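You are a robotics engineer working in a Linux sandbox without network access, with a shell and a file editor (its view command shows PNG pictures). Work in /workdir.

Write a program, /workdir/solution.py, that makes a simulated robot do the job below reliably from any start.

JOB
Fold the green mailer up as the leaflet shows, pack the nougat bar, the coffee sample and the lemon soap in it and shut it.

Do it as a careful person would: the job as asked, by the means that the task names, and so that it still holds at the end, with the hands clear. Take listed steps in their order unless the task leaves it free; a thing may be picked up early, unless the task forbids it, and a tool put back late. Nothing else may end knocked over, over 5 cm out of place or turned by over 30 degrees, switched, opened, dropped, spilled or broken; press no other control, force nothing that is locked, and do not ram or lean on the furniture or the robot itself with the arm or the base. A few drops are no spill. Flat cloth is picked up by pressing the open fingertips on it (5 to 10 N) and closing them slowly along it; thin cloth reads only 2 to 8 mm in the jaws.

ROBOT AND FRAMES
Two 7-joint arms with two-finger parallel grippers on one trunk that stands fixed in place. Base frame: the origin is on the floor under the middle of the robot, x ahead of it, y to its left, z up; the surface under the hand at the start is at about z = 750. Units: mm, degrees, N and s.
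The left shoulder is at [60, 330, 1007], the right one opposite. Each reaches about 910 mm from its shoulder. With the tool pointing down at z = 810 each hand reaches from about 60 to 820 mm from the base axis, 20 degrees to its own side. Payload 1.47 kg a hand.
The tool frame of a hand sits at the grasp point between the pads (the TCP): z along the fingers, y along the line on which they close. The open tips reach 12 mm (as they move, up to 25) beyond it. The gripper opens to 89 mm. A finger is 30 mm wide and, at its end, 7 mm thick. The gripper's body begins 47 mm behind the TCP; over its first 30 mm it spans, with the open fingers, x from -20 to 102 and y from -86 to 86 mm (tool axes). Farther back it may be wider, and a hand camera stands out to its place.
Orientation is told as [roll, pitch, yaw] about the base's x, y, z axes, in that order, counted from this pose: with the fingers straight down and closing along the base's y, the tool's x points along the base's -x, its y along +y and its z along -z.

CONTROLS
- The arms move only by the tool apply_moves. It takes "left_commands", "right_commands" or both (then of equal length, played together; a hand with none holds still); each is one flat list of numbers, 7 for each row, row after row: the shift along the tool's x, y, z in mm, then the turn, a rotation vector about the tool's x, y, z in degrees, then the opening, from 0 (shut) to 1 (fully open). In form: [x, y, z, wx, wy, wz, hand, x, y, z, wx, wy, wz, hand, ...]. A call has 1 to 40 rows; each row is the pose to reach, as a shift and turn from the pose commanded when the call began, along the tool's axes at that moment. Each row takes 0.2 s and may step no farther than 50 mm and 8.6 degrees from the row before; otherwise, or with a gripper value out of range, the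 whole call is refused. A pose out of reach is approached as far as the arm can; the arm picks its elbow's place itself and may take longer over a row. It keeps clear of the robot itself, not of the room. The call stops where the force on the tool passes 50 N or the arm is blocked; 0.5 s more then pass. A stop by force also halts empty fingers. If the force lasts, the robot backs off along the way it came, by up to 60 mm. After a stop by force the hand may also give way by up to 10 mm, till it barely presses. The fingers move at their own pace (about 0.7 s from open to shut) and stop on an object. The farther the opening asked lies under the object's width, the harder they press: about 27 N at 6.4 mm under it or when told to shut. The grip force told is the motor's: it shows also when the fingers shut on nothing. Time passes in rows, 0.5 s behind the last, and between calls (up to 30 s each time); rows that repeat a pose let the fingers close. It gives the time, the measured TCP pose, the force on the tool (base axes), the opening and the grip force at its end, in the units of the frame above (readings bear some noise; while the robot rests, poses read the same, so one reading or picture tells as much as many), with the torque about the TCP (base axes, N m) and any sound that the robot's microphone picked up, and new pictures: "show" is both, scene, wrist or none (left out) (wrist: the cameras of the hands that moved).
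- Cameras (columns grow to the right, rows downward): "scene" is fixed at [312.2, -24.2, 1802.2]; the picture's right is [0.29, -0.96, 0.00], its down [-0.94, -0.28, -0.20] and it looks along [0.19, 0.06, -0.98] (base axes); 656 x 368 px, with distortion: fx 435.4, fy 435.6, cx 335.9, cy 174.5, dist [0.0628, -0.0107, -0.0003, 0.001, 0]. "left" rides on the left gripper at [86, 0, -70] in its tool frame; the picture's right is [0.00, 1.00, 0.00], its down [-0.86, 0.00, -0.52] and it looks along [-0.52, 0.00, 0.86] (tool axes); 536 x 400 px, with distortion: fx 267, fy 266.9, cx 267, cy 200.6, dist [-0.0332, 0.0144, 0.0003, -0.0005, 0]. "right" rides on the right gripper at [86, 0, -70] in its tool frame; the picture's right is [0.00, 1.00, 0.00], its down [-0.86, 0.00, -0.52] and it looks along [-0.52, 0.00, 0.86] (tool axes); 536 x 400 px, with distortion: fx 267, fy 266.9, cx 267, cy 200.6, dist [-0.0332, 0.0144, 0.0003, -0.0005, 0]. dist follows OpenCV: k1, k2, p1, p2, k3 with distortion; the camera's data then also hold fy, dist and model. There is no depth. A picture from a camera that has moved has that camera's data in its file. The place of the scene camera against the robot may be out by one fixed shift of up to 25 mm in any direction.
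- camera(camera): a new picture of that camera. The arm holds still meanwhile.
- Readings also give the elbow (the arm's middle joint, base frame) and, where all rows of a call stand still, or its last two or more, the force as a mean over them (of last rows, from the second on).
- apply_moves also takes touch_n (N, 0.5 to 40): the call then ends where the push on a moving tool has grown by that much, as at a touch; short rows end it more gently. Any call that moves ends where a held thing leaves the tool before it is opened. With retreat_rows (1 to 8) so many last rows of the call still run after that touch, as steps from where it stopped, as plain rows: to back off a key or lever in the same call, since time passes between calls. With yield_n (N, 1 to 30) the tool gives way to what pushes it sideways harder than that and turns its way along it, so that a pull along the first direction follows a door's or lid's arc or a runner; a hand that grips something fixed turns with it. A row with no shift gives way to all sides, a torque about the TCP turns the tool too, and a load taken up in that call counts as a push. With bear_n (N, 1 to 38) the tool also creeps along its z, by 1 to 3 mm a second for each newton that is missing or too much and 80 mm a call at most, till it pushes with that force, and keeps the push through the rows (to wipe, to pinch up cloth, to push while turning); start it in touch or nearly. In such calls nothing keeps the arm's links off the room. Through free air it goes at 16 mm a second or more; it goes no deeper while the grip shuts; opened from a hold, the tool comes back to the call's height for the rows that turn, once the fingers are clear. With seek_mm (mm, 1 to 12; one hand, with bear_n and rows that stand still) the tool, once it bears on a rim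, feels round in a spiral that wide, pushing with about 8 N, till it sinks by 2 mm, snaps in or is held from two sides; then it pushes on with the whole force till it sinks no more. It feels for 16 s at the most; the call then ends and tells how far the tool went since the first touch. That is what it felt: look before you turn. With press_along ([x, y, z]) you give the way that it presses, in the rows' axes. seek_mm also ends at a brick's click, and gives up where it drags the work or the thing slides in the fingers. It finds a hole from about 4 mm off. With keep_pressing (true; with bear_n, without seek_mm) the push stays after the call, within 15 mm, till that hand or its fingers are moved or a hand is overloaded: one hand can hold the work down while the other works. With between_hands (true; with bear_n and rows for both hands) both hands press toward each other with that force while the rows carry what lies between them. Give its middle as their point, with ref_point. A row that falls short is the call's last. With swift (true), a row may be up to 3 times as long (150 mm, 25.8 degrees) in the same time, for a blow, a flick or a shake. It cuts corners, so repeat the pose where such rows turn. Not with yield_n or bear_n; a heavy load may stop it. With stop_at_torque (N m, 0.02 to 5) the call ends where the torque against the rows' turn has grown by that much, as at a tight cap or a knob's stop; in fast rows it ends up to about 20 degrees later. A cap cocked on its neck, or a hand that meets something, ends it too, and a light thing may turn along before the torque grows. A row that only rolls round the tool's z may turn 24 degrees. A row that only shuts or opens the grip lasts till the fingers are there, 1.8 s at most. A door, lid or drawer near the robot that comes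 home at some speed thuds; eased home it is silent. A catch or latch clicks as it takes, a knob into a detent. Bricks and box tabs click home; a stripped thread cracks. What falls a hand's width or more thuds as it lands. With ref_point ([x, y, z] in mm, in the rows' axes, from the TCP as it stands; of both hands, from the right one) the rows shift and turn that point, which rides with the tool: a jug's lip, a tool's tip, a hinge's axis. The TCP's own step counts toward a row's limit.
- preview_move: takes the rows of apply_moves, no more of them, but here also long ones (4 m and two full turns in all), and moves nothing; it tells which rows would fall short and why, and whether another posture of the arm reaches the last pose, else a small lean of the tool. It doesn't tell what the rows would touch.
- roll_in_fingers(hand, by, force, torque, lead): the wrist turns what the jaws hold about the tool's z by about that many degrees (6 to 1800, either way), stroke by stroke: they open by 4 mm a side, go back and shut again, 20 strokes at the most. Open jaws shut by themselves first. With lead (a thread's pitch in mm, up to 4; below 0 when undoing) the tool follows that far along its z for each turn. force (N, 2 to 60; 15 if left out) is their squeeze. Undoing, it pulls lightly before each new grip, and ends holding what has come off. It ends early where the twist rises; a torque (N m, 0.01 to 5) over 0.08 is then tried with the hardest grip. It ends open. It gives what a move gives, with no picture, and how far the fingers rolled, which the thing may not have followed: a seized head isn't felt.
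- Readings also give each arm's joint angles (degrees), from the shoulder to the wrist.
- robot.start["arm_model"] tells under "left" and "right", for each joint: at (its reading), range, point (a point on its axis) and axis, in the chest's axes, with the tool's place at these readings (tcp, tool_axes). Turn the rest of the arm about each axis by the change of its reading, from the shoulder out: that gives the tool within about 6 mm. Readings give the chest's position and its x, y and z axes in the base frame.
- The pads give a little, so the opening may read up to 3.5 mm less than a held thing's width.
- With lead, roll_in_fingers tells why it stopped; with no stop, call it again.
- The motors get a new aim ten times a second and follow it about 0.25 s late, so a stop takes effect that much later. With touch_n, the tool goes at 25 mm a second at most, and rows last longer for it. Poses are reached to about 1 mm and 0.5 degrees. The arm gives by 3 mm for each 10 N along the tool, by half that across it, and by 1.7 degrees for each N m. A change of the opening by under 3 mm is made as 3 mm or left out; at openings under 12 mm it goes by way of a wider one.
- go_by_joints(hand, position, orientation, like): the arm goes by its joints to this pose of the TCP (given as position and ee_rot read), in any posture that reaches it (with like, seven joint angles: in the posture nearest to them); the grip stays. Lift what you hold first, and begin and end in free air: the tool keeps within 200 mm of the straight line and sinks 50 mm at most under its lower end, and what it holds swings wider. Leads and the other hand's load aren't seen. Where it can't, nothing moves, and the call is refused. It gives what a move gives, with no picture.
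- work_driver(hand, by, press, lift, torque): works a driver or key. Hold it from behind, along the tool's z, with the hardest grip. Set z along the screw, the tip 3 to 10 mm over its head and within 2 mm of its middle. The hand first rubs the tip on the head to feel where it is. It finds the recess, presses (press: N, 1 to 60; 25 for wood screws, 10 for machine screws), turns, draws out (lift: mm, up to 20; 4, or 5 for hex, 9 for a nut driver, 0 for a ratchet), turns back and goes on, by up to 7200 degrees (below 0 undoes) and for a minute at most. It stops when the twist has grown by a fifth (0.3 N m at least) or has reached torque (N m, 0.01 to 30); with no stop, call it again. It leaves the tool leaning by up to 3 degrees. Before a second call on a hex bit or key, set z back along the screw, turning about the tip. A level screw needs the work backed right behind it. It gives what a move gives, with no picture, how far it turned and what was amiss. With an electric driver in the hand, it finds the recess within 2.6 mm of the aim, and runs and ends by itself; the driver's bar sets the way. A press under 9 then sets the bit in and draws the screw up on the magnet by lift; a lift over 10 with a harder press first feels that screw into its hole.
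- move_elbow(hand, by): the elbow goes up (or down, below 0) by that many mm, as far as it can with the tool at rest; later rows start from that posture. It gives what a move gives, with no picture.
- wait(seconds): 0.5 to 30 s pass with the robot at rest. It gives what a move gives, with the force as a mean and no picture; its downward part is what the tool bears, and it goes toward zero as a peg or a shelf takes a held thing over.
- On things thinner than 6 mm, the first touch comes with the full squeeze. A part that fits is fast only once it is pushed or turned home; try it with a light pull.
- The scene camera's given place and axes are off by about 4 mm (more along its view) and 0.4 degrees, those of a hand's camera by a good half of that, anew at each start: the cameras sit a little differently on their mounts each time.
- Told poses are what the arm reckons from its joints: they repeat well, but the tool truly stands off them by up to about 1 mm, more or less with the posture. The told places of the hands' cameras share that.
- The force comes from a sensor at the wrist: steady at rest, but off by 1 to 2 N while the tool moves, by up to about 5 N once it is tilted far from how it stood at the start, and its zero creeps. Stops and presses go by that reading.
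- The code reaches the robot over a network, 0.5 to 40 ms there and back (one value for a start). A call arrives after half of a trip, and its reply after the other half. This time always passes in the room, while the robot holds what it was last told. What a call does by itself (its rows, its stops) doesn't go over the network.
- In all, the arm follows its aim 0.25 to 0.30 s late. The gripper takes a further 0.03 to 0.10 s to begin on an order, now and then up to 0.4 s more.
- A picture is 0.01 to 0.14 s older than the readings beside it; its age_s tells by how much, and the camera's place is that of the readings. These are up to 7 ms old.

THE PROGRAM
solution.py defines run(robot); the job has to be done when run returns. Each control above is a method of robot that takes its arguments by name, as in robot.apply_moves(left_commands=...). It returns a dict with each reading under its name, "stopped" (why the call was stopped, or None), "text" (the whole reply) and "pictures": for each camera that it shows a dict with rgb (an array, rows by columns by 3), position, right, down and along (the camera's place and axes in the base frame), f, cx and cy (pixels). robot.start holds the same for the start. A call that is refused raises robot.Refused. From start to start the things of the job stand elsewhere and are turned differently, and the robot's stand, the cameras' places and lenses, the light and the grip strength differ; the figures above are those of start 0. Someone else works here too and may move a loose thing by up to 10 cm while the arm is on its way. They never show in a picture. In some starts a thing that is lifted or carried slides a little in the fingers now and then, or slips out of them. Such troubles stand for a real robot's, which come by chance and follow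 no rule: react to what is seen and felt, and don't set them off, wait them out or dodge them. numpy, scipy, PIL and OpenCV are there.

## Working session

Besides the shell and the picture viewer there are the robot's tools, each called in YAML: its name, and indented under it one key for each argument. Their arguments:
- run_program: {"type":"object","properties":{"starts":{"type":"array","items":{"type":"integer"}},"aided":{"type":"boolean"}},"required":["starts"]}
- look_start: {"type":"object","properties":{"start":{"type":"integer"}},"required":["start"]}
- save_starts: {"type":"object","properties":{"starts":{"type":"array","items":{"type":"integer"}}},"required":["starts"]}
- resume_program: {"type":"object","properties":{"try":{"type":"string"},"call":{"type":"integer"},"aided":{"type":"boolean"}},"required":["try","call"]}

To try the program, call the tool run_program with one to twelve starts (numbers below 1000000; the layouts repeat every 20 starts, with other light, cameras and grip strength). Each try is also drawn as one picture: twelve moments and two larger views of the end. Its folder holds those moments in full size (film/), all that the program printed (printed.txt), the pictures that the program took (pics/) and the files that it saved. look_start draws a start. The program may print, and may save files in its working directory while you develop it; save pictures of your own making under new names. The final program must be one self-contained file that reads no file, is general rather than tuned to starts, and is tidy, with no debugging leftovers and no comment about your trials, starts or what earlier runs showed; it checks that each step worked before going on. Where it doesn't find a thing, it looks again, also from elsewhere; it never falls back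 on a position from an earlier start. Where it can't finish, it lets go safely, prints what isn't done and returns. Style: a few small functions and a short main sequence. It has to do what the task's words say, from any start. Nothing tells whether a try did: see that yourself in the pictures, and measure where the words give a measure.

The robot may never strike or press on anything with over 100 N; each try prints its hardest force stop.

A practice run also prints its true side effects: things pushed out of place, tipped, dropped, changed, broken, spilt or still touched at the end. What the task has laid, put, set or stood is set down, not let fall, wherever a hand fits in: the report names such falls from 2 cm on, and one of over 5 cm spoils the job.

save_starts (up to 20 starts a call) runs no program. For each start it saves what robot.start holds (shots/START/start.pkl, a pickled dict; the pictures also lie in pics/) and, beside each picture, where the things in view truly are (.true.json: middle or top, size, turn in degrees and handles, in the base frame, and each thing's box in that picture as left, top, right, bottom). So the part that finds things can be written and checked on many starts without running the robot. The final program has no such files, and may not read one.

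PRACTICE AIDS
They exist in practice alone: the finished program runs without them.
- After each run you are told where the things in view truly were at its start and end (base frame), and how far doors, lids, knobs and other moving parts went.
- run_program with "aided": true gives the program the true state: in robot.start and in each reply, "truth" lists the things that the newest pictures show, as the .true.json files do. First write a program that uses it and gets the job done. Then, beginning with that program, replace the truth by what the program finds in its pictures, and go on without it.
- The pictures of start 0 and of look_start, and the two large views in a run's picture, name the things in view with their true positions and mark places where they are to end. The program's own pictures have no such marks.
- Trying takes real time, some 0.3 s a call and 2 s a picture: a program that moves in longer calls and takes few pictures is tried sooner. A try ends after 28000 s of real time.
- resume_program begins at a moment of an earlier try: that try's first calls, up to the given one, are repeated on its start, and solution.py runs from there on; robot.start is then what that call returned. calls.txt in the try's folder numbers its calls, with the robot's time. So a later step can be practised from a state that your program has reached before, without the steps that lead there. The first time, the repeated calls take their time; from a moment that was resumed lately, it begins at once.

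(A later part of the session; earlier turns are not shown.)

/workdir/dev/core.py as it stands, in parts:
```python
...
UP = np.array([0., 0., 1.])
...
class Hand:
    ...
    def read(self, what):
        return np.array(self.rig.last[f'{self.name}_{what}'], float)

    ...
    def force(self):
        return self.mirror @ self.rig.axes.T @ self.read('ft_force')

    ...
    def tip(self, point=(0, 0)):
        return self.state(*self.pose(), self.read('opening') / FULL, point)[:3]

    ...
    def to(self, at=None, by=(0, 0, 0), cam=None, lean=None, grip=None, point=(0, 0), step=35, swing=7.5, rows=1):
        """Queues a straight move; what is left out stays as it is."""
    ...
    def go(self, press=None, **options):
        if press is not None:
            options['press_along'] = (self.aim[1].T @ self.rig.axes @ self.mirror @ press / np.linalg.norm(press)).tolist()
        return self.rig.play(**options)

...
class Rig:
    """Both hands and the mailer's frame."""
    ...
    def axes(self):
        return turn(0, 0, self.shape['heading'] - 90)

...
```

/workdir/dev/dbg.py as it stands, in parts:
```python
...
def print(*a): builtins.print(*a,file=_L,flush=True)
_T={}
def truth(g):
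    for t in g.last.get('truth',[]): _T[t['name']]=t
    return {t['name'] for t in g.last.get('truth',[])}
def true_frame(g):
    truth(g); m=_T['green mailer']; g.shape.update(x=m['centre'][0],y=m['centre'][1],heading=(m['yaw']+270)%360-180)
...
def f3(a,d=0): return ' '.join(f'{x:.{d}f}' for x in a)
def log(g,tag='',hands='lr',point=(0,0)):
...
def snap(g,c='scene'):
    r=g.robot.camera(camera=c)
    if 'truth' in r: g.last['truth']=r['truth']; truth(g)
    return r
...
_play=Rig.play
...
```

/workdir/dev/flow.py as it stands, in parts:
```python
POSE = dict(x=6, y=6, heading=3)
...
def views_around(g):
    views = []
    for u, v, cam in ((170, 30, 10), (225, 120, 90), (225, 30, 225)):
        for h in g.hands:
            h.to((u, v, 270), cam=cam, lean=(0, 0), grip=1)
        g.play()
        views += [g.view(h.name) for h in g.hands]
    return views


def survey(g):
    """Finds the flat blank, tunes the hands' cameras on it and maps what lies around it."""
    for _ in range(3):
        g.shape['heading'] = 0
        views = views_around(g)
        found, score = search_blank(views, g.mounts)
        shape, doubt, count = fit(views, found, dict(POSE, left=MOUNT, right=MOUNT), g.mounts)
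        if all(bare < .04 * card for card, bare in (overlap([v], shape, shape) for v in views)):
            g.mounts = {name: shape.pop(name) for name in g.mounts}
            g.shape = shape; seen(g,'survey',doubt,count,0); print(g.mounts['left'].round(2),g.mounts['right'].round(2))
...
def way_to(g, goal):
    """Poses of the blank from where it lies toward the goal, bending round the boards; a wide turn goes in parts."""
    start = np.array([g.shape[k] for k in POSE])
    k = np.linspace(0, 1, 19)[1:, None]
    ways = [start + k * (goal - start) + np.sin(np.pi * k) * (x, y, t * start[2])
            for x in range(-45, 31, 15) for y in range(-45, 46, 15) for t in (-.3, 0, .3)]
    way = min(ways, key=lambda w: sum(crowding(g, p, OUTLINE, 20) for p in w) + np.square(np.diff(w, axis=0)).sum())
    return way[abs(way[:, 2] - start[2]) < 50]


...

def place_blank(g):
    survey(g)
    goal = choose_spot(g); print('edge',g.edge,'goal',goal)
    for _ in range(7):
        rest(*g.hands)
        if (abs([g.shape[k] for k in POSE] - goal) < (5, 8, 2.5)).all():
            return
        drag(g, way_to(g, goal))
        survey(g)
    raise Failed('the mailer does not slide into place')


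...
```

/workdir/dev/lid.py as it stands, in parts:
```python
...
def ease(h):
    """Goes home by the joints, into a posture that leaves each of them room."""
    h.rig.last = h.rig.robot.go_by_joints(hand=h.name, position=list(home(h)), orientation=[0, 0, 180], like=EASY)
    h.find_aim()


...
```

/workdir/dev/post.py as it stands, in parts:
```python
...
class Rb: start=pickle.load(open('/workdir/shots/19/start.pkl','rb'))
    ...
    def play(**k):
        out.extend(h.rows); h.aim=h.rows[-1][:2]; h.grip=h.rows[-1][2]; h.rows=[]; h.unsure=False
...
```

run_program:
  starts: [15,13,4]
  aided: true

```text
start 15: the program ran to its end; ended at 76 s after 35 calls; force stops 1, the hardest at 50 N; side effects: sample box front is still touched; sample box back is still touched; picture: runs/060_start15/film.png
truly, at the start (base frame, mm): green mailer middle [402.0, -50.0, 751.0], turned 20.0 degrees; nougat bar middle [509.0, 295.0, 767.0], turned -108.0 degrees; green mailer inside top [400.0, -46.0, 753.0], turned 20.0 degrees; coffee sample middle [440.0, -307.0, 767.0], turned -155.0 degrees; lemon soap middle [485.0, -388.0, 767.0], turned -146.0 degrees; green mailer right back ear middle [480.0, 72.0, 751.0], turned to 0.0 degrees (shut 90.0, open 0.0); green mailer right lid wing middle [437.0, 151.0, 751.0], turned to 0.0 degrees (shut 90.0, open 0.0); green mailer back wall middle [371.0, 33.0, 751.0], turned to -0.0 degrees (shut 90.0, open 0.0); green mailer lid middle [341.0, 114.0, 751.0], turned to -0.0 degrees (shut 90.0, open 0.0); green mailer right outer wall middle [517.0, -7.0, 751.0], turned to -0.0 degrees (shut 90.0, open 0.0); green mailer right wall top middle [547.0, 4.0, 751.0], turned to 0.0 degrees (shut 90.0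, open 0.0); green mailer right inner wall middle [577.0, 15.0, 751.0], turned to 0.0 degrees (shut 90.0, open 0.0); green mailer tuck flap middle [312.0, 191.0, 751.0], turned to -0.0 degrees (shut 90.0, open 0.0); left sample board middle [509.0, 295.0, 754.0], turned -111.0 degrees; green mailer right front ear middle [541.0, -91.0, 751.0], turned to -0.0 degrees (shut 90.0, open 0.0); right sample board middle [462.0, -347.0, 754.0], turned -151.0 degrees
truly, at the end (base frame, mm): green mailer middle [391.0, -47.0, 752.0], turned -12.0 degrees; nougat bar middle [509.0, 295.0, 767.0], turned -108.0 degrees; green mailer inside top [392.0, -43.0, 753.0], turned -12.0 degrees; coffee sample middle [440.0, -307.0, 767.0], turned -155.0 degrees; lemon soap middle [485.0, -388.0, 767.0], turned -146.0 degrees; green mailer back wall middle [409.0, 39.0, 751.0], turned to -0.0 degrees (shut 90.0, open 0.0); green mailer front wall middle [373.0, -133.0, 752.0], turned to -0.0 degrees (shut 90.0, open 0.0); green mailer lid middle [426.0, 124.0, 752.0], turned to 0.1 degrees (shut 90.0, open 0.0); green mailer left front ear middle [260.0, -109.0, 752.0], turned to 0.1 degrees (shut 90.0, open 0.0); green mailer left back ear middle [295.0, 61.0, 752.0], turned to 0.5 degrees (shut 90.0, open 0.0); green mailer left lid wing middle [325.0, 146.0, 752.0], turned to 0.5 degrees (shut 90.0, open 0.0); green mailer left outer wall middle [271.0, -23.0, 752.0], turned to 0.2 degrees (shut 90.0, open 0.0); green mailer right back ear middle [522.0, 14.0, 752.0], turned to 0.1 degrees (shut 90.0, open 0.0); green mailer right front ear middle [487.0, -156.0, 752.0], turned to 0.1 degrees (shut 90.0, open 0.0); green mailer right lid wing middle [528.0, 104.0, 752.0], turned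 to 0.3 degrees (shut 90.0, open 0.0); green mailer tuck flap middle [443.0, 205.0, 752.0], turned to -0.0 degrees (shut 90.0, open 0.0)
truly, parts that move: green mailer right back ear turns from 90 (shut) to 0 (open) degrees: 0 at the start, 0 to 0.1 on the way, 0.1 at the end; green mailer right lid wing turns from 90 (shut) to 0 (open) degrees: 0 at the start, 0 to 0.3 on the way, 0.3 at the end; green mailer back wall turns from 90 (shut) to 0 (open) degrees: -0 at the start, -0 to -0 on the way, -0 at the end; green mailer lid turns from 90 (shut) to 0 (open) degrees: -0 at the start, -0 to 0.1 on the way, 0.1 at the end; green mailer right outer wall turns from 90 (shut) to 0 (open) degrees: -0 at the start, -0 to -0 on the way, 0 at the end; green mailer right wall top turns from 90 (shut) to 0 (open) degrees: 0 at the start, 0 to 0 on the way, 0 at the end; green mailer right inner wall turns from 90 (shut) to 0 (open) degrees: 0 at the start, 0 to 0 on the way, 0 at the end; green mailer tuck flap turns from 90 (shut) to 0 (open) degrees: -0 at the start, -0 to -0 on the way, -0 at the end

start 13: the program ran to its end; ended at 42 s after 19 calls; force stops 1, the hardest at 50 N; side effects: sample box is still touched; sample box right side is still touched; sample box left side is still touched; picture: runs/060_start13/film.png
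truly, at the start (base frame, mm): green mailer middle [397.0, 216.0, 751.0], turned -66.0 degrees; nougat bar middle [567.0, 599.0, 767.0], turned 162.0 degrees; green mailer inside top [400.0, 217.0, 753.0], turned -66.0 degrees; coffee sample middle [479.0, -133.0, 767.0], turned 122.0 degrees; lemon soap middle [405.0, -188.0, 767.0], turned 131.0 degrees; green mailer left back ear middle [429.0, 357.0, 751.0], turned to 0.0 degrees (shut 90.0, open 0.0); green mailer left lid wing middle [515.0, 382.0, 751.0], turned to 0.0 degrees (shut 90.0, open 0.0); green mailer left inner wall middle [321.0, 386.0, 751.0], turned to 0.0 degrees (shut 90.0, open 0.0); green mailer left wall top middle [334.0, 357.0, 751.0], turned to 0.0 degrees (shut 90.0, open 0.0); green mailer left outer wall middle [347.0, 328.0, 751.0], turned to -0.0 degrees (shut 90.0, open 0.0); left sample board middle [567.0, 599.0, 754.0], turned 159.0 degrees; green mailer back wall middle [477.0, 252.0, 751.0], turned to -0.0 degrees (shut 90.0, open 0.0); green mailer right inner wall middle [473.0, 45.0, 751.0], turned to 0.0 degrees (shut 90.0, open 0.0); green mailer lid middle [556.0, 287.0, 751.0], turned to -0.0 degrees (shut 90.0, open 0.0); green mailer right wall top middle [460.0, 74.0, 751.0], turned to 0.0 degrees (shut 90.0, open 0.0); green mailer left front ear middle [270.0, 286.0, 751.0], turned to -0.0 degrees (shut 90.0, open 0.0)
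truly, at the end (base frame, mm): green mailer middle [362.0, 203.0, 751.0], turned -72.0 degrees; nougat bar middle [567.0, 599.0, 767.0], turned 162.0 degrees; green mailer inside top [366.0, 205.0, 753.0], turned -72.0 degrees; coffee sample middle [479.0, -133.0, 767.0], turned 122.0 degrees; lemon soap middle [405.0, -188.0, 767.0], turned 131.0 degrees; green mailer left outer wall middle [324.0, 320.0, 751.0], turned to -0.0 degrees (shut 90.0, open 0.0); green mailer right front ear middle [315.0, 66.0, 752.0], turned to 0.0 degrees (shut 90.0, open 0.0); green mailer right outer wall middle [400.0, 87.0, 751.0], turned to 0.0 degrees (shut 90.0, open 0.0); green mailer left wall top middle [314.0, 351.0, 752.0], turned to 0.1 degrees (shut 90.0, open 0.0); green mailer right wall top middle [410.0, 56.0, 752.0], turned to 0.2 degrees (shut 90.0, open 0.0); green mailer left back ear middle [408.0, 341.0, 752.0], turned to 0.0 degrees (shut 90.0, open 0.0); green mailer left inner wall middle [304.0, 381.0, 752.0], turned to 0.0 degrees (shut 90.0, open 0.0); green mailer left front ear middle [243.0, 287.0, 752.0], turned to 0.0 degrees (shut 90.0, open 0.0); green mailer right inner wall middle [420.0, 26.0, 752.0], turned to 0.0 degrees (shut 90.0, open 0.0); green mailer front wall middle [278.0, 176.0, 752.0], turned to 0.1 degrees (shut 90.0, open 0.0); green mailer back wall middle [446.0, 231.0, 752.0], turned to 0.0 degrees (shut 90.0, open 0.0)
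truly, parts that move: green mailer left back ear turns from 90 (shut) to 0 (open) degrees: 0 at the start, 0 to 0 on the way, 0 at the end; green mailer left lid wing turns from 90 (shut) to 0 (open) degrees: 0 at the start, 0 to 0 on the way, 0 at the end; green mailer left inner wall turns from 90 (shut) to 0 (open) degrees: 0 at the start, 0 to 0 on the way, 0 at the end; green mailer left wall top turns from 90 (shut) to 0 (open) degrees: 0 at the start, 0 to 0.1 on the way, 0.1 at the end; green mailer left outer wall turns from 90 (shut) to 0 (open) degrees: -0 at the start, -0 to -0 on the way, -0 at the end; green mailer back wall turns from 90 (shut) to 0 (open) degrees: -0 at the start, -0 to -0 on the way, 0 at the end; green mailer right inner wall turns from 90 (shut) to 0 (open) degrees: 0 at the start, 0 to 0 on the way, 0 at the end; green mailer lid turns from 90 (shut) to 0 (open) degrees: -0 at the start, -0 to -0 on the way, -0 at the end

start 4: the program ran to its end; ended at 183 s after 93 calls; force stops 0; side effects: none; picture: runs/060_start4/film.png
truly, at the start (base frame, mm): green mailer middle [495.0, 72.0, 751.0], turned -56.0 degrees; nougat bar middle [657.0, 424.0, 767.0], turned -16.0 degrees; green mailer inside top [498.0, 74.0, 753.0], turned -56.0 degrees; coffee sample middle [544.0, -314.0, 767.0], turned -38.0 degrees; lemon soap middle [595.0, -238.0, 767.0], turned -29.0 degrees; green mailer right front ear middle [487.0, -73.0, 751.0], turned to -0.0 degrees (shut 90.0, open 0.0); green mailer right wall top middle [581.0, -57.0, 751.0], turned to 0.0 degrees (shut 90.0, open 0.0); green mailer front wall middle [422.0, 23.0, 751.0], turned to 0.0 degrees (shut 90.0, open 0.0); green mailer right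 outer wall middle [563.0, -30.0, 751.0], turned to -0.0 degrees (shut 90.0, open 0.0); green mailer right inner wall middle [599.0, -83.0, 751.0], turned to 0.0 degrees (shut 90.0, open 0.0); right sample board middle [569.0, -277.0, 754.0], turned -34.0 degrees; green mailer left outer wall middle [427.0, 174.0, 751.0], turned to -0.0 degrees (shut 90.0, open 0.0); green mailer left wall top middle [409.0, 201.0, 751.0], turned to 0.0 degrees (shut 90.0, open 0.0); green mailer left inner wall middle [391.0, 227.0, 751.0], turned to 0.0 degrees (shut 90.0, open 0.0); green mailer left back ear middle [502.0, 217.0, 751.0], turned to 0.0 degrees (shut 90.0, open 0.0); green mailer left front ear middle [358.0, 120.0, 751.0], turned to -0.0 degrees (shut 90.0, open 0.0)
truly, at the end (base frame, mm): green mailer middle [444.0, 46.0, 752.0], turned -88.0 degrees; nougat bar middle [657.0, 424.0, 767.0], turned -16.0 degrees; green mailer inside top [448.0, 46.0, 753.0], turned -88.0 degrees; coffee sample middle [544.0, -314.0, 767.0], turned -38.0 degrees; lemon soap middle [595.0, -238.0, 767.0], turned -29.0 degrees; left sample board middle [657.0, 424.0, 754.0], turned -19.0 degrees; right sample board middle [569.0, -277.0, 754.0], turned -34.0 degrees; green mailer right inner wall middle [449.0, -140.0, 752.0], turned to -0.0 degrees (shut 90.0, open 0.0); green mailer right wall top middle [448.0, -109.0, 752.0], turned to 0.2 degrees (shut 90.0, open 0.0); green mailer right back ear middle [534.0, -67.0, 752.0], turned to 0.1 degrees (shut 90.0, open 0.0); green mailer right outer wall middle [447.0, -76.0, 752.0], turned to 0.0 degrees (shut 90.0, open 0.0); green mailer right lid wing middle [622.0, -52.0, 752.0], turned to 0.0 degrees (shut 90.0, open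 0.0); green mailer left lid wing middle [616.0, 155.0, 752.0], turned to 0.1 degrees (shut 90.0, open 0.0); green mailer left back ear middle [527.0, 165.0, 752.0], turned to 0.1 degrees (shut 90.0, open 0.0); green mailer left inner wall middle [438.0, 233.0, 752.0], turned to -0.0 degrees (shut 90.0, open 0.0); green mailer right front ear middle [360.0, -72.0, 752.0], turned to 0.0 degrees (shut 90.0, open 0.0)
truly, parts that move: green mailer right front ear turns from 90 (shut) to 0 (open) degrees: -0 at the start, -0 to -0 on the way, 0 at the end; green mailer right wall top turns from 90 (shut) to 0 (open) degrees: 0 at the start, 0 to 0.2 on the way, 0.2 at the end; green mailer front wall turns from 90 (shut) to 0 (open) degrees: 0 at the start, 0 to 0 on the way, 0 at the end; green mailer right outer wall turns from 90 (shut) to 0 (open) degrees: -0 at the start, -0 to -0 on the way, 0 at the end; green mailer right inner wall turns from 90 (shut) to 0 (open) degrees: 0 at the start, 0 to 0 on the way, -0 at the end; green mailer left outer wall turns from 90 (shut) to 0 (open) degrees: -0 at the start, -0 to -0 on the way, -0 at the end; green mailer left wall top turns from 90 (shut) to 0 (open) degrees: 0 at the start, 0 to 0.1 on the way, 0.1 at the end; green mailer left inner wall turns from 90 (shut) to 0 (open) degrees: 0 at the start, 0 to 0 on the way, -0 at the end
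```

```bash
cd /workdir && for s in 15 13 4; do echo "== $s"; cut -c1-220 runs/060_start$s/log.txt; done
```

```text
== 15
SEE survey 18s n1295 r0.000 at 403 -49 110.4 err 1.3 1.4 0.4 sd 0.3 0.2 |
[ 0.52 -1.43  2.15  0.14  0.08 -0.21  0.69] [-0.63  2.81  4.1   0.07  0.08  0.04  0.61]
edge 207.0 goal [357.           1.38904767   0.        ]
hold    37s |l 7.2 103.2 2.7 F 3.9 3.3 12.2 |r 8.6 -104.4 2.5 F -4.5 -0.9 11.4 |  BOX -2 -1 1 y-0 t0 
drag    42s |l 7.1 104.7 2.9 F 2.0 0.4 12.0 |r 11.7 -101.9 2.5 F 5.3 1.1 10.4 |  BOX 40 13 1 y31 t0 
SEE survey 53s n1257 r0.000 at 395 -49 91.5 err 0.6 0.3 0.5 sd 0.3 0.2 |
[ 0.08 -1.68  2.03  0.22  0.02 -0.28  0.95] [-0.32  2.71  3.78  0.12  0.08  0.06  0.79]
hold    72s |l 38.6 97.9 2.6 F 4.0 2.5 12.6 |r 38.4 -98.8 2.5 F -4.3 -1.2 11.6 |  
!! drag 874 75.8 stopped in row 18 (right hand): the force on the tool passed its limit at 50 N (the readings are from after th ['left_joint angles: [-61.7, -53.8, 99.9, 133.4, 67.1, 59.8, 65.7]', 'right_joint angles: [-
abort   76s |l 43.3 95.0 3.1 F 0.1 0.2 0.2 |r 68.3 -82.5 2.6 F -0.1 0.3 0.0 |  BOX 38 26 2 y32 t0 STOP:row 18 (right hand): the force on the tool passed 
== 13
SEE survey 19s n1377 r0.000 at 397 216 24.2 err -0.1 0.1 0.2 sd 0.2 0.3 |
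[ 0.42  2.96 -1.    0.35  0.09  0.06  0.88] [ 0.65  0.76  0.24 -0.07 -0.1   0.01  0.86]
edge 204.0 goal [354.         190.09840053   0.        ]
hold    38s |l 103.4 22.3 2.8 F 1.9 -4.5 11.9 |r 105.0 -21.1 3.2 F 1.2 -3.8 12.2 |  
!! drag 874 41.5 stopped in row 15 (left hand): the force on the tool passed its limit at 50 N (the readings are from after the ['left_joint angles: [-42.7, -17.6, 55.6, 165.6, 31.9, 28.5, 75.1]', 'right_joint angles: [-
abort   42s |l 114.6 -15.6 2.9 F 0.3 0.1 0.1 |r 95.9 -4.7 3.0 F -0.0 -0.1 0.4 |  BOX -13 8 1 y18 t0 STOP:row 15 (left hand): the force on the tool passed  
== 4
SEE survey 19s n1394 r0.000 at 495 72 33.9 err -0.3 -0.0 -0.1 sd 0.2 0.2 |
[ 1.3   0.54  1.22  0.1  -0.11  0.25  0.84] [-1.22 -0.09 -2.31 -0.29  0.04  0.26  0.88]
edge 306.0 goal [441.          45.97607339   0.        ]
hold    37s |l 99.0 30.8 2.5 F 4.1 -3.8 13.4 |r 98.5 -29.9 3.0 F 1.2 -4.8 12.9 |  
drag    42s |l 101.5 31.6 2.6 F 3.1 -0.8 11.1 |r 99.6 -27.5 3.2 F 0.7 3.8 10.4 |  BOX -2 22 1 y11 t0 
SEE survey 53s n1316 r0.000 at 461 47 11.1 err -0.3 0.0 0.1 sd 0.2 0.3 |
[ 1.98  1.15 -0.23  0.17 -0.14  0.13  0.98] [-1.98  0.7  -2.5  -0.27 -0.07  0.36  0.96]
hold    71s |l 104.6 9.1 2.5 F 1.8 -4.0 10.8 |r 103.7 -9.2 2.8 F 1.1 -4.9 11.5 |  
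drag    75s |l 104.5 11.2 2.8 F 1.6 0.1 10.8 |r 104.8 -5.8 2.8 F 1.0 3.8 11.8 |  BOX -0 12 1 y5 t0 
SEE survey 85s n1339 r0.000 at 450 46 5.1 err -0.6 -0.4 0.1 sd 0.2 0.3 |
[ 1.47  0.71  0.58  0.2  -0.11  0.1   0.91] [-2.7   1.03 -2.63 -0.23 -0.11  0.35  0.96]
hold    103s |l 105.2 4.8 2.5 F 2.5 -3.0 12.4 |r 104.8 -3.7 2.7 F 1.8 -4.4 12.3 |  
drag    108s |l 104.5 6.0 2.6 F 1.9 -2.3 14.5 |r 105.1 0.9 2.7 F 1.2 5.5 11.3 |  BOX -0 7 1 y3 t0 
SEE survey 118s n1327 r0.000 at 445 45 2.6 err -1.0 -0.9 0.6 sd 0.2 0.3 |
[ 1.44  0.96 -0.64  0.18 -0.1   0.16  1.07] [-2.54 -0.52 -2.8  -0.15 -0.14  0.28  0.94]
hold    137s |l 104.6 3.1 2.5 F 1.3 -4.1 11.5 |r 104.9 -2.9 2.8 F 0.8 -2.6 11.0 |  
drag    141s |l 103.8 2.9 2.5 F 0.0 -2.2 10.1 |r 105.5 3.6 2.7 F 1.6 5.4 12.8 |  BOX -0 5 1 y2 t0 
SEE survey 151s n1350 r0.000 at 443 46 1.7 err -0.9 0.2 -0.3 sd 0.2 0.3 |
[ 1.2   0.49 -0.53  0.18 -0.11  0.05  1.14] [-2.73  0.24 -3.19 -0.13 -0.13  0.25  1.07]
```

```bash
cd /workdir && python3 - <<'E'
s=open('dev/flow.py').read()
s=s.replace("    k = np.linspace(0, 1, 19)[1:, None]\n","    k = np.linspace(0, 1, 2 + int(np.linalg.norm((goal - start) * (1, 1, 2)) / 14))[1:, None]\n")
a=s.index("    for h in g.hands:\n        h.to(grip=0, lean=(0, 0), **spots"); b=s.index("def place_blank")
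s=s[:a]+'''    for h in g.hands:
        h.to(grip=0, lean=(0, 0), **spots[h]).to((None, None, 20)).to((None, None, 5), step=8).to((None, None, -1), step=2).to(rows=2)
    g.play(); log(g,'hold')
    for pose in way:
        g.shape.update(zip(POSE, pose))
        for h in g.hands:
            h.to(**spots[h])
    for h in g.hands:
        h.to(rows=2)
    g.play(); log(g,'drag')
    for h in g.hands:
        h.to(by=(0, 0, 8), step=4).to((None, None, 200))
    g.play()


'''+s[b:]
open('dev/flow.py','w').write(s)
E
dev/B see prim lid shut flow e15
```

```text
(no output)
```

run_program:
  starts: [15,13]
  aided: true

```text
start 15: the program ran to its end; ended at 223 s after 116 calls; force stops 0; side effects: none; picture: runs/061_start15/film.png
truly, at the start (base frame, mm): green mailer middle [402.0, -50.0, 751.0], turned 20.0 degrees; nougat bar middle [509.0, 295.0, 767.0], turned -108.0 degrees; green mailer inside top [400.0, -46.0, 753.0], turned 20.0 degrees; coffee sample middle [440.0, -307.0, 767.0], turned -155.0 degrees; lemon soap middle [485.0, -388.0, 767.0], turned -146.0 degrees; green mailer right back ear middle [480.0, 72.0, 751.0], turned to 0.0 degrees (shut 90.0, open 0.0); green mailer right lid wing middle [437.0, 151.0, 751.0], turned to 0.0 degrees (shut 90.0, open 0.0); green mailer back wall middle [371.0, 33.0, 751.0], turned to -0.0 degrees (shut 90.0, open 0.0); green mailer lid middle [341.0, 114.0, 751.0], turned to -0.0 degrees (shut 90.0, open 0.0); green mailer right outer wall middle [517.0, -7.0, 751.0], turned to -0.0 degrees (shut 90.0, open 0.0); green mailer right wall top middle [547.0, 4.0, 751.0], turned to 0.0 degrees (shut 90.0, open 0.0); green mailer right inner wall middle [577.0, 15.0, 751.0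], turned to 0.0 degrees (shut 90.0, open 0.0); green mailer tuck flap middle [312.0, 191.0, 751.0], turned to -0.0 degrees (shut 90.0, open 0.0); left sample board middle [509.0, 295.0, 754.0], turned -111.0 degrees; green mailer right front ear middle [541.0, -91.0, 751.0], turned to -0.0 degrees (shut 90.0, open 0.0); right sample board middle [462.0, -347.0, 754.0], turned -151.0 degrees
truly, at the end (base frame, mm): green mailer middle [362.0, 3.0, 752.0], turned -86.0 degrees; nougat bar middle [509.0, 295.0, 767.0], turned -108.0 degrees; green mailer inside top [366.0, 4.0, 753.0], turned -86.0 degrees; coffee sample middle [440.0, -307.0, 767.0], turned -155.0 degrees; lemon soap middle [485.0, -388.0, 767.0], turned -146.0 degrees; green mailer right inner wall middle [376.0, -183.0, 752.0], turned to 0.1 degrees (shut 90.0, open 0.0); green mailer left inner wall middle [348.0, 189.0, 752.0], turned to 0.0 degrees (shut 90.0, open 0.0); green mailer right wall top middle [374.0, -151.0, 752.0], turned to 0.2 degrees (shut 90.0, open 0.0); green mailer left wall top middle [350.0, 158.0, 752.0], turned to 0.3 degrees (shut 90.0, open 0.0); green mailer right outer wall middle [371.0, -119.0, 752.0], turned to -0.0 degrees (shut 90.0, open 0.0); green mailer left outer wall middle [353.0, 125.0, 752.0], turned to 0.0 degrees (shut 90.0, open 0.0); green mailer left back ear middle [440.0, 126.0, 752.0], turned to 0.1 degrees (shut 90.0, open 0.0); left sample board middle [509.0, 295.0, 754.0], turned -111.0 degrees; green mailer right back ear middle [457.0, -106.0, 752.0], turned to 0.5 degrees (shut 90.0, open 0.0); right sample board middle [462.0, -347.0, 754.0], turned -151.0 degrees; green mailer right front ear middle [284.0, -119.0, 752.0], turned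 to 0.1 degrees (shut 90.0, open 0.0)
truly, parts that move: green mailer right back ear turns from 90 (shut) to 0 (open) degrees: 0 at the start, 0 to 0.5 on the way, 0.5 at the end; green mailer right lid wing turns from 90 (shut) to 0 (open) degrees: 0 at the start, 0 to 0.4 on the way, 0.4 at the end; green mailer back wall turns from 90 (shut) to 0 (open) degrees: -0 at the start, -0 to -0 on the way, 0 at the end; green mailer lid turns from 90 (shut) to 0 (open) degrees: -0 at the start, -0 to 0.1 on the way, -0 at the end; green mailer right outer wall turns from 90 (shut) to 0 (open) degrees: -0 at the start, -0 to 0.1 on the way, -0 at the end; green mailer right wall top turns from 90 (shut) to 0 (open) degrees: 0 at the start, 0 to 0.2 on the way, 0.2 at the end; green mailer right inner wall turns from 90 (shut) to 0 (open) degrees: 0 at the start, 0 to 0.1 on the way, 0.1 at the end; green mailer tuck flap turns from 90 (shut) to 0 (open) degrees: -0 at the start, -0 to -0 on the way, 0 at the end

start 13: the program ran to its end; ended at 98 s after 48 calls; force stops 1, the hardest at 50 N; side effects: sample box is still touched; sample box right side is still touched; sample box left side is still touched; picture: runs/061_start13/film.png
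truly, at the start (base frame, mm): green mailer middle [397.0, 216.0, 751.0], turned -66.0 degrees; nougat bar middle [567.0, 599.0, 767.0], turned 162.0 degrees; green mailer inside top [400.0, 217.0, 753.0], turned -66.0 degrees; coffee sample middle [479.0, -133.0, 767.0], turned 122.0 degrees; lemon soap middle [405.0, -188.0, 767.0], turned 131.0 degrees; green mailer left back ear middle [429.0, 357.0, 751.0], turned to 0.0 degrees (shut 90.0, open 0.0); green mailer left lid wing middle [515.0, 382.0, 751.0], turned to 0.0 degrees (shut 90.0, open 0.0); green mailer left inner wall middle [321.0, 386.0, 751.0], turned to 0.0 degrees (shut 90.0, open 0.0); green mailer left wall top middle [334.0, 357.0, 751.0], turned to 0.0 degrees (shut 90.0, open 0.0); green mailer left outer wall middle [347.0, 328.0, 751.0], turned to -0.0 degrees (shut 90.0, open 0.0); left sample board middle [567.0, 599.0, 754.0], turned 159.0 degrees; green mailer back wall middle [477.0, 252.0, 751.0], turned to -0.0 degrees (shut 90.0, open 0.0); green mailer right inner wall middle [473.0, 45.0, 751.0], turned to 0.0 degrees (shut 90.0, open 0.0); green mailer lid middle [556.0, 287.0, 751.0], turned to -0.0 degrees (shut 90.0, open 0.0); green mailer right wall top middle [460.0, 74.0, 751.0], turned to 0.0 degrees (shut 90.0, open 0.0); green mailer left front ear middle [270.0, 286.0, 751.0], turned to -0.0 degrees (shut 90.0, open 0.0)
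truly, at the end (base frame, mm): green mailer middle [364.0, 191.0, 751.0], turned -84.0 degrees; nougat bar middle [567.0, 599.0, 767.0], turned 162.0 degrees; green mailer inside top [368.0, 192.0, 753.0], turned -84.0 degrees; coffee sample middle [479.0, -133.0, 767.0], turned 122.0 degrees; lemon soap middle [405.0, -188.0, 767.0], turned 131.0 degrees; green mailer left outer wall middle [351.0, 313.0, 751.0], turned to -0.0 degrees (shut 90.0, open 0.0); green mailer right outer wall middle [377.0, 70.0, 751.0], turned to -0.0 degrees (shut 90.0, open 0.0); green mailer left wall top middle [348.0, 345.0, 752.0], turned to 0.2 degrees (shut 90.0, open 0.0); green mailer right wall top middle [380.0, 37.0, 752.0], turned to 0.2 degrees (shut 90.0, open 0.0); green mailer right front ear middle [290.0, 67.0, 752.0], turned to 0.1 degrees (shut 90.0, open 0.0); green mailer left back ear middle [438.0, 316.0, 752.0], turned to 0.1 degrees (shut 90.0, open 0.0); green mailer left inner wall middle [344.0, 377.0, 752.0], turned to 0.0 degrees (shut 90.0, open 0.0); green mailer right inner wall middle [384.0, 6.0, 752.0], turned to -0.0 degrees (shut 90.0, open 0.0); green mailer left front ear middle [266.0, 298.0, 752.0], turned to 0.1 degrees (shut 90.0, open 0.0); green mailer right back ear middle [463.0, 85.0, 752.0], turned to 0.0 degrees (shut 90.0, open 0.0); green mailer front wall middle [277.0, 182.0, 752.0], turned to 0.1 degrees (shut 90.0, open 0.0)
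truly, parts that move: green mailer left back ear turns from 90 (shut) to 0 (open) degrees: 0 at the start, 0 to 0.1 on the way, 0.1 at the end; green mailer left lid wing turns from 90 (shut) to 0 (open) degrees: 0 at the start, 0 to 0.1 on the way, 0.1 at the end; green mailer left inner wall turns from 90 (shut) to 0 (open) degrees: 0 at the start, 0 to 0 on the way, 0 at the end; green mailer left wall top turns from 90 (shut) to 0 (open) degrees: 0 at the start, 0 to 0.2 on the way, 0.2 at the end; green mailer left outer wall turns from 90 (shut) to 0 (open) degrees: -0 at the start, -0 to -0 on the way, -0 at the end; green mailer back wall turns from 90 (shut) to 0 (open) degrees: -0 at the start, -0 to -0 on the way, -0 at the end; green mailer right inner wall turns from 90 (shut) to 0 (open) degrees: 0 at the start, 0 to 0 on the way, -0 at the end; green mailer lid turns from 90 (shut) to 0 (open) degrees: -0 at the start, -0 to -0 on the way, 0 at the end
```

```bash
cd /workdir && for s in 15 13; do echo "== $s"; grep -v "^\[" runs/061_start$s/log.txt | cut -c1-220; done
```

```text
== 15
SEE survey 18s n1291 r0.000 at 403 -48 110.5 err 1.2 1.6 0.5 sd 0.3 0.2 |
edge 207.0 goal [357.           5.59021572   0.        ]
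hold    35s |l 4.5 105.0 2.9 F 1.5 1.3 7.3 |r 4.9 -105.4 2.5 F -2.9 0.5 8.0 |  BOX -2 -1 1 y-1 t0 
drag    38s |l 4.1 105.3 2.7 F 4.2 -1.5 11.8 |r 7.4 -102.3 2.3 F 3.5 0.2 7.1 |  BOX 46 11 1 y34 t0 
SEE survey 49s n1273 r0.000 at 402 -49 98.9 err 0.5 0.6 -0.1 sd 0.3 0.2 |
hold    65s |l 28.0 100.4 2.9 F 3.5 2.1 9.9 |r 28.3 -100.4 2.6 F -2.0 -0.5 10.1 |  
drag    68s |l 27.9 101.4 2.8 F 3.3 -1.9 11.0 |r 29.6 -99.4 2.4 F 2.9 2.0 7.5 |  BOX 46 28 2 y36 t0 
SEE survey 78s n1233 r0.000 at 403 -45 85.4 err 0.3 0.3 0.4 sd 0.3 0.2 |
hold    94s |l 43.3 94.1 2.8 F 2.6 1.0 7.6 |r 44.9 -93.6 2.3 F -3.6 -1.3 11.2 |  
drag    98s |l 42.8 94.4 2.8 F 3.2 -3.1 9.4 |r 45.6 -92.4 2.4 F 3.3 -1.8 12.9 |  BOX 36 23 2 y26 t0 
SEE survey 108s n1244 r0.000 at 388 -41 69.7 err 0.1 -0.0 -0.3 sd 0.3 0.2 |
hold    124s |l 71.0 76.9 2.9 F 3.5 0.2 9.6 |r 71.2 -76.8 2.3 F -3.7 -2.5 11.2 |  
drag    128s |l 71.1 77.1 2.6 F 2.2 -3.4 10.7 |r 72.6 -77.1 2.5 F 2.7 -1.8 11.2 |  BOX 22 21 1 y23 t0 
SEE survey 138s n1293 r0.000 at 383 -31 46.6 err 0.3 0.2 -0.4 sd 0.2 0.2 |
hold    155s |l 97.0 41.4 2.9 F 3.6 -1.2 10.1 |r 95.8 -40.0 2.2 F -1.7 -2.1 8.0 |  
drag    158s |l 94.3 43.7 2.9 F -2.5 1.4 8.8 |r 96.6 -39.3 2.2 F 2.6 0.6 8.8 |  BOX 14 15 1 y19 t0 
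SEE survey 168s n1337 r0.000 at 371 -7 19.4 err -0.1 0.2 0.4 sd 0.2 0.3 |
hold    184s |l 104.1 17.2 2.8 F 2.1 -3.0 10.8 |r 103.5 -17.3 2.3 F -0.7 -3.4 9.2 |  
drag    186s |l 101.1 19.6 2.7 F -3.3 1.2 8.2 |r 104.5 -15.7 2.4 F 1.7 0.6 7.9 |  BOX 6 12 1 y8 t0 
SEE survey 197s n1311 r0.000 at 368 1 8.3 err -0.1 0.4 0.3 sd 0.2 0.3 |
hold    212s |l 104.2 8.3 2.7 F 1.6 -2.0 8.3 |r 104.0 -6.8 2.4 F 0.4 -3.4 8.8 |  
drag    213s |l 102.8 9.9 3.0 F 0.1 -0.5 9.5 |r 103.3 -4.6 2.4 F 0.5 2.9 6.0 |  BOX 3 6 1 y4 t0 
SEE survey 223s n1327 r0.000 at 362 4 4.3 err 0.0 1.3 0.3 sd 0.2 0.3 |
FAILED the mailer does not slide into place
== 13
SEE survey 19s n1385 r0.000 at 397 216 24.3 err 0.2 -0.1 0.3 sd 0.2 0.3 |
edge 204.0 goal [354.         189.94720782   0.        ]
hold    36s |l 103.2 22.3 2.7 F 3.7 -6.3 16.8 |r 102.5 -21.4 3.1 F 0.2 -1.1 6.4 |  
drag    38s |l 104.9 24.6 2.7 F 5.1 -2.5 16.2 |r 100.8 -20.8 2.9 F -1.4 0.4 6.9 |  BOX -6 26 1 y13 t0 
SEE survey 49s n1306 r0.000 at 380 195 12.8 err -0.4 0.1 -0.2 sd 0.2 0.3 |
hold    66s |l 103.1 11.2 2.9 F 2.1 -4.1 11.5 |r 103.9 -12.7 2.9 F 0.7 -2.6 6.2 |  
drag    68s |l 103.7 10.8 3.0 F 1.6 -4.1 12.2 |r 103.4 -12.9 3.0 F -1.0 -0.6 5.3 |  BOX -2 17 1 y9 t0 
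SEE survey 78s n1300 r0.000 at 371 193 8.8 err -0.2 0.7 -0.2 sd 0.2 0.3 |
hold    96s |l 104.5 8.6 2.7 F 2.8 -6.0 15.9 |r 104.1 -7.6 3.1 F 0.6 -1.9 5.5 |  
!! drag 873 97.4 stopped in row 4 (left hand): the force on the tool passed its limit at 50 N (the readings are from after the  ['left_joint angles: [-52.3, -14.5, 65.1, 161.6, 29.5, 27.9, 71.7]', 'right_joint angles: [-
abort   97s |l 105.5 6.2 2.7 F 0.4 -0.8 2.1 |r 102.4 -5.7 3.1 F 0.2 0.3 0.2 |  BOX -1 10 1 y6 t0 STOP:row 4 (left hand): the force on the tool passed i 
```

```bash
cd /workdir && cat > dev/e16.py <<'E'
def main(robot):
    g=Rig(robot); L,R=g.hands; true_frame(g); ease(L); ease(R)
    h=R; h.to((0,0,200),cam=0).go(); snap(g,'right'); snap(g); true_frame(g)
    def trial(tag,u,z,d,step,grip=0,cam=0,bear=0):
        true_frame(g); h.to((u,0,25),cam=cam,grip=grip).to((u,0,5),step=8).to((u,0,z),step=2).to(rows=2).go()
        if bear: h.to(rows=8).go(press=-UP,bear_n=bear)
        F0=h.force(); p0=h.tip(); truth(g); m0=np.array(_T['green mailer']['centre']); y0=_T['green mailer']['yaw']
        h.to(by=(*d,0),step=step); w=_play(g,**(dict(bear_n=bear) if bear else {})); truth(g)
        print(tag,'u',u,'z',z,'step',step,'grip',grip,'cam',cam,'bear',bear,'F0',f3(F0,1),'F1',f3(h.force(),1),'hand',f3(h.tip()-p0,1),'box',f3(g.axes.T@(np.array(_T['green mailer']['centre'])-m0)),_T['green mailer']['yaw']-y0,w or '')
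        h.to(by=(0,0,20)).go()
    trial('a',0,-1,(0,-30),10); trial('a',0,-1,(0,30),10); trial('a',0,-1,(0,-30),2); trial('a',0,-1,(0,30),2)
    trial('b',0,1.5,(0,-30),10); trial('b',0,1.5,(0,30),10); trial('c',0,-4,(0,-30),10); trial('c',0,-4,(0,30),10)
    trial('d',0,-1,(-30,0),10); trial('d',0,-1,(30,0),10)
    trial('e',0,-1,(0,-30),10,cam=90); trial('e',0,-1,(0,30),10,cam=90)
    trial('f',0,-1,(0,-30),10,cam=90,grip=1); trial('f',0,-1,(0,30),10,cam=90,grip=1)
    trial('g',0,2,(0,-30),10,bear=3); trial('g',0,2,(0,30),10,bear=3)
    trial('h',122,-1,(-20,0),10); trial('h',122,-1,(20,0),10)
E
dev/B see prim lid shut flow e16
```

```text
(no output)
```

run_program:
  starts: [16]
  aided: true

```text
start 16: the program ran to its end; ended at 106 s after 62 calls; force stops 0; side effects: none; picture: runs/062_start16/film.png
truly, at the start (base frame, mm): green mailer middle [387.0, 22.0, 751.0], turned -85.0 degrees; nougat bar middle [530.0, 375.0, 767.0], turned -58.0 degrees; green mailer inside top [391.0, 22.0, 753.0], turned -85.0 degrees; coffee sample middle [548.0, -289.0, 767.0], turned -152.0 degrees; lemon soap middle [596.0, -367.0, 767.0], turned -143.0 degrees; green mailer left back ear middle [464.0, 145.0, 751.0], turned to 0.0 degrees (shut 90.0, open 0.0); green mailer left outer wall middle [377.0, 144.0, 751.0], turned to -0.0 degrees (shut 90.0, open 0.0); green mailer left wall top middle [374.0, 176.0, 751.0], turned to 0.0 degrees (shut 90.0, open 0.0); green mailer left inner wall middle [371.0, 208.0, 751.0], turned to 0.0 degrees (shut 90.0, open 0.0); green mailer right inner wall middle [403.0, -164.0, 751.0], turned to 0.0 degrees (shut 90.0, open 0.0); green mailer left lid wing middle [554.0, 140.0, 751.0],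 turned to 0.0 degrees (shut 90.0, open 0.0); green mailer right wall top middle [401.0, -133.0, 751.0], turned to 0.0 degrees (shut 90.0, open 0.0); green mailer back wall middle [475.0, 29.0, 751.0], turned to -0.0 degrees (shut 90.0, open 0.0); green mailer right outer wall middle [398.0, -100.0, 751.0], turned to -0.0 degrees (shut 90.0, open 0.0); green mailer left front ear middle [291.0, 130.0, 751.0], turned to -0.0 degrees (shut 90.0, open 0.0); green mailer right back ear middle [484.0, -86.0, 751.0], turned to 0.0 degrees (shut 90.0, open 0.0)
truly, at the end (base frame, mm): green mailer middle [394.0, 35.0, 752.0], turned -85.0 degrees; nougat bar middle [530.0, 375.0, 767.0], turned -58.0 degrees; green mailer inside top [398.0, 35.0, 753.0], turned -85.0 degrees; coffee sample middle [548.0, -289.0, 767.0], turned -152.0 degrees; lemon soap middle [596.0, -367.0, 767.0], turned -143.0 degrees; green mailer right outer wall middle [405.0, -87.0, 752.0], turned to -0.0 degrees (shut 90.0, open 0.0); green mailer right wall top middle [407.0, -119.0, 752.0], turned to 0.4 degrees (shut 90.0, open 0.0); green mailer right inner wall middle [410.0, -151.0, 752.0], turned to -0.0 degrees (shut 90.0, open 0.0); green mailer right front ear middle [318.0, -88.0, 752.0], turned to 0.3 degrees (shut 90.0, open 0.0); green mailer right back ear middle [491.0, -73.0, 752.0], turned to 0.1 degrees (shut 90.0, open 0.0); green mailer front wall middle [307.0, 28.0, 752.0], turned to 0.2 degrees (shut 90.0, open 0.0); green mailer back wall middle [482.0, 42.0, 752.0], turned to 0.0 degrees (shut 90.0, open 0.0); green mailer right lid wing middle [578.0, -53.0, 752.0], turned to 0.2 degrees (shut 90.0, open 0.0); green mailer lid middle [568.0, 50.0, 752.0], turned to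 0.0 degrees (shut 90.0, open 0.0); green mailer left outer wall middle [384.0, 157.0, 751.0], turned to 0.0 degrees (shut 90.0, open 0.0); green mailer left front ear middle [298.0, 143.0, 752.0], turned to 0.2 degrees (shut 90.0, open 0.0)
truly, parts that move: green mailer left back ear turns from 90 (shut) to 0 (open) degrees: 0 at the start, 0 to 0.5 on the way, 0.5 at the end; green mailer left outer wall turns from 90 (shut) to 0 (open) degrees: -0 at the start, -0 to 0.2 on the way, 0 at the end; green mailer left wall top turns from 90 (shut) to 0 (open) degrees: 0 at the start, 0 to 0 on the way, 0 at the end; green mailer left inner wall turns from 90 (shut) to 0 (open) degrees: 0 at the start, 0 to 0 on the way, 0 at the end; green mailer right inner wall turns from 90 (shut) to 0 (open) degrees: 0 at the start, 0 to 0 on the way, -0 at the end; green mailer left lid wing turns from 90 (shut) to 0 (open) degrees: 0 at the start, 0 to 0 on the way, 0 at the end; green mailer right wall top turns from 90 (shut) to 0 (open) degrees: 0 at the start, 0 to 0.4 on the way, 0.4 at the end; green mailer back wall turns from 90 (shut) to 0 (open) degrees: -0 at the start, -0 to -0 on the way, 0 at the end
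```

```bash
cd /workdir && dev/L 200
```

```text
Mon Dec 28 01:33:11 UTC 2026
/workdir/runs/062_start16
a u 0 z -1 step 10 grip 0 cam 0 bear 0 F0 1.5 -3.3 9.3 F1 -0.5 3.2 3.1 hand -0.2 -27.4 0.2 box -0 -17 0 0.0 
a u 0 z -1 step 10 grip 0 cam 0 bear 0 F0 1.6 -3.3 9.8 F1 0.4 -4.4 10.0 hand 0.1 29.4 0.0 box -1 16 0 0.0 
a u 0 z -1 step 2 grip 0 cam 0 bear 0 F0 1.3 -2.9 9.4 F1 0.4 2.7 7.0 hand -0.2 -26.9 0.0 box -0 -12 0 0.0 
a u 0 z -1 step 2 grip 0 cam 0 bear 0 F0 0.6 -2.2 8.7 F1 0.2 -4.9 11.5 hand -0.2 29.3 -0.1 box -2 17 0 0.0 
b u 0 z 1.5 step 10 grip 0 cam 0 bear 0 F0 0.7 -1.5 4.3 F1 -0.5 1.5 4.5 hand 0.0 -29.3 0.1 box -1 -11 0 -1.0 
b u 0 z 1.5 step 10 grip 0 cam 0 bear 0 F0 -0.1 -1.5 3.5 F1 -0.0 -3.2 6.5 hand 0.1 28.6 -0.1 box -0 12 0 0.0 
c u 0 z -4 step 10 grip 0 cam 0 bear 0 F0 2.9 -6.3 16.2 F1 -0.1 4.6 11.0 hand -0.8 -24.4 0.1 box -0 -15 0 0.0 
c u 0 z -4 step 10 grip 0 cam 0 bear 0 F0 2.4 -4.9 15.8 F1 0.6 -7.0 15.6 hand -1.8 28.8 0.1 box -2 18 0 0.0 
d u 0 z -1 step 10 grip 0 cam 0 bear 0 F0 1.8 -3.7 9.1 F1 3.5 -1.4 9.1 hand -28.9 1.2 0.2 box -15 0 0 -1.0 
d u 0 z -1 step 10 grip 0 cam 0 bear 0 F0 1.8 -3.7 9.2 F1 -3.1 -0.6 7.3 hand 27.5 0.0 0.2 box 16 1 0 1.0 
e u 0 z -1 step 10 grip 0 cam 90 bear 0 F0 2.3 -3.1 9.6 F1 0.6 2.2 6.2 hand -0.2 -27.2 0.5 box -1 -14 0 0.0 
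e u 0 z -1 step 10 grip 0 cam 90 bear 0 F0 2.9 -2.9 9.8 F1 -0.4 -4.7 10.6 hand -1.6 27.7 -0.1 box -2 14 0 0.0 
f u 0 z -1 step 10 grip 1 cam 90 bear 0 F0 1.2 -2.3 8.8 F1 0.2 2.2 7.1 hand 0.3 -27.9 0.1 box -0 -21 0 0.0 
f u 0 z -1 step 10 grip 1 cam 90 bear 0 F0 2.1 -1.3 8.6 F1 -0.7 -3.7 7.6 hand -1.0 28.6 -1.4 box -0 22 0 0.0 
g u 0 z 2 step 10 grip 0 cam 0 bear 3 F0 0.8 -0.7 2.8 F1 -0.7 0.5 2.7 hand 0.3 -29.6 -0.1 box -0 -7 0 0.0 
g u 0 z 2 step 10 grip 0 cam 0 bear 3 F0 0.0 -0.9 2.9 F1 -0.7 -1.5 3.3 hand 0.0 29.6 0.2 box -1 6 0 0.0 
h u 122 z -1 step 10 grip 0 cam 0 bear 0 F0 1.1 -2.9 8.2 F1 3.9 -1.7 12.3 hand -18.2 1.6 0.3 box -13 2 0 0.0 
h u 122 z -1 step 10 grip 0 cam 0 bear 0 F0 0.8 -2.9 8.1 F1 -2.3 0.7 6.2 hand 18.1 1.2 0.1 box 13 -1 0 1.0 
```

```bash
cd /workdir && grep -h '!!' runs/060_start15/log.txt runs/061_start13/log.txt runs/059_start13/log.txt | cut -c150-; cat runs/061_start13/printed.txt | head; ls runs/061_start13/film; tail -5 runs/061_start13/calls.txt
```

```text
[-61.7, -53.8, 99.9, 133.4, 67.1, 59.8, 65.7]', 'right_joint angles: [-48.0, -19.4, 88.6, 155.1, 38.9, 31.1, 107.1]', "left joints allow a turn about the tool's z of: [270.0, -110.0]", "right joints allow a turn about the tool's z of: [80.0, -300.0]"]
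[-52.3, -14.5, 65.1, 161.6, 29.5, 27.9, 71.7]', 'right_joint angles: [-63.5, -52.2, 111.5, 115.8, 60.1, 57.7, 109.1]', "left joints allow a turn about the tool's z of: [260.0, -120.0]", "right joints allow a turn about the tool's z of: [70.0, -320.0]"]
[-69.3, -16.0, 98.6, 155.5, 37.2, 26.5, -6.3]', 'right_joint angles: [-91.3, 30.8, 138.4, 126.7, -20.3, 78.1, -79.6]', "left joints allow a turn about the tool's z of: [190.0, -200.0]"]
00_0s.png
01_6s.png
02_19s.png
03_27s.png
04_36s.png
05_49s.png
06_56s.png
07_71s.png
08_78s.png
09_84s.png
10_96s.png
11_98s.png
44 90.1 s go_by_joints
45 96.2 s apply_moves
46 97.4 s apply_moves
47 97.5 s camera
48 97.5 s camera
```

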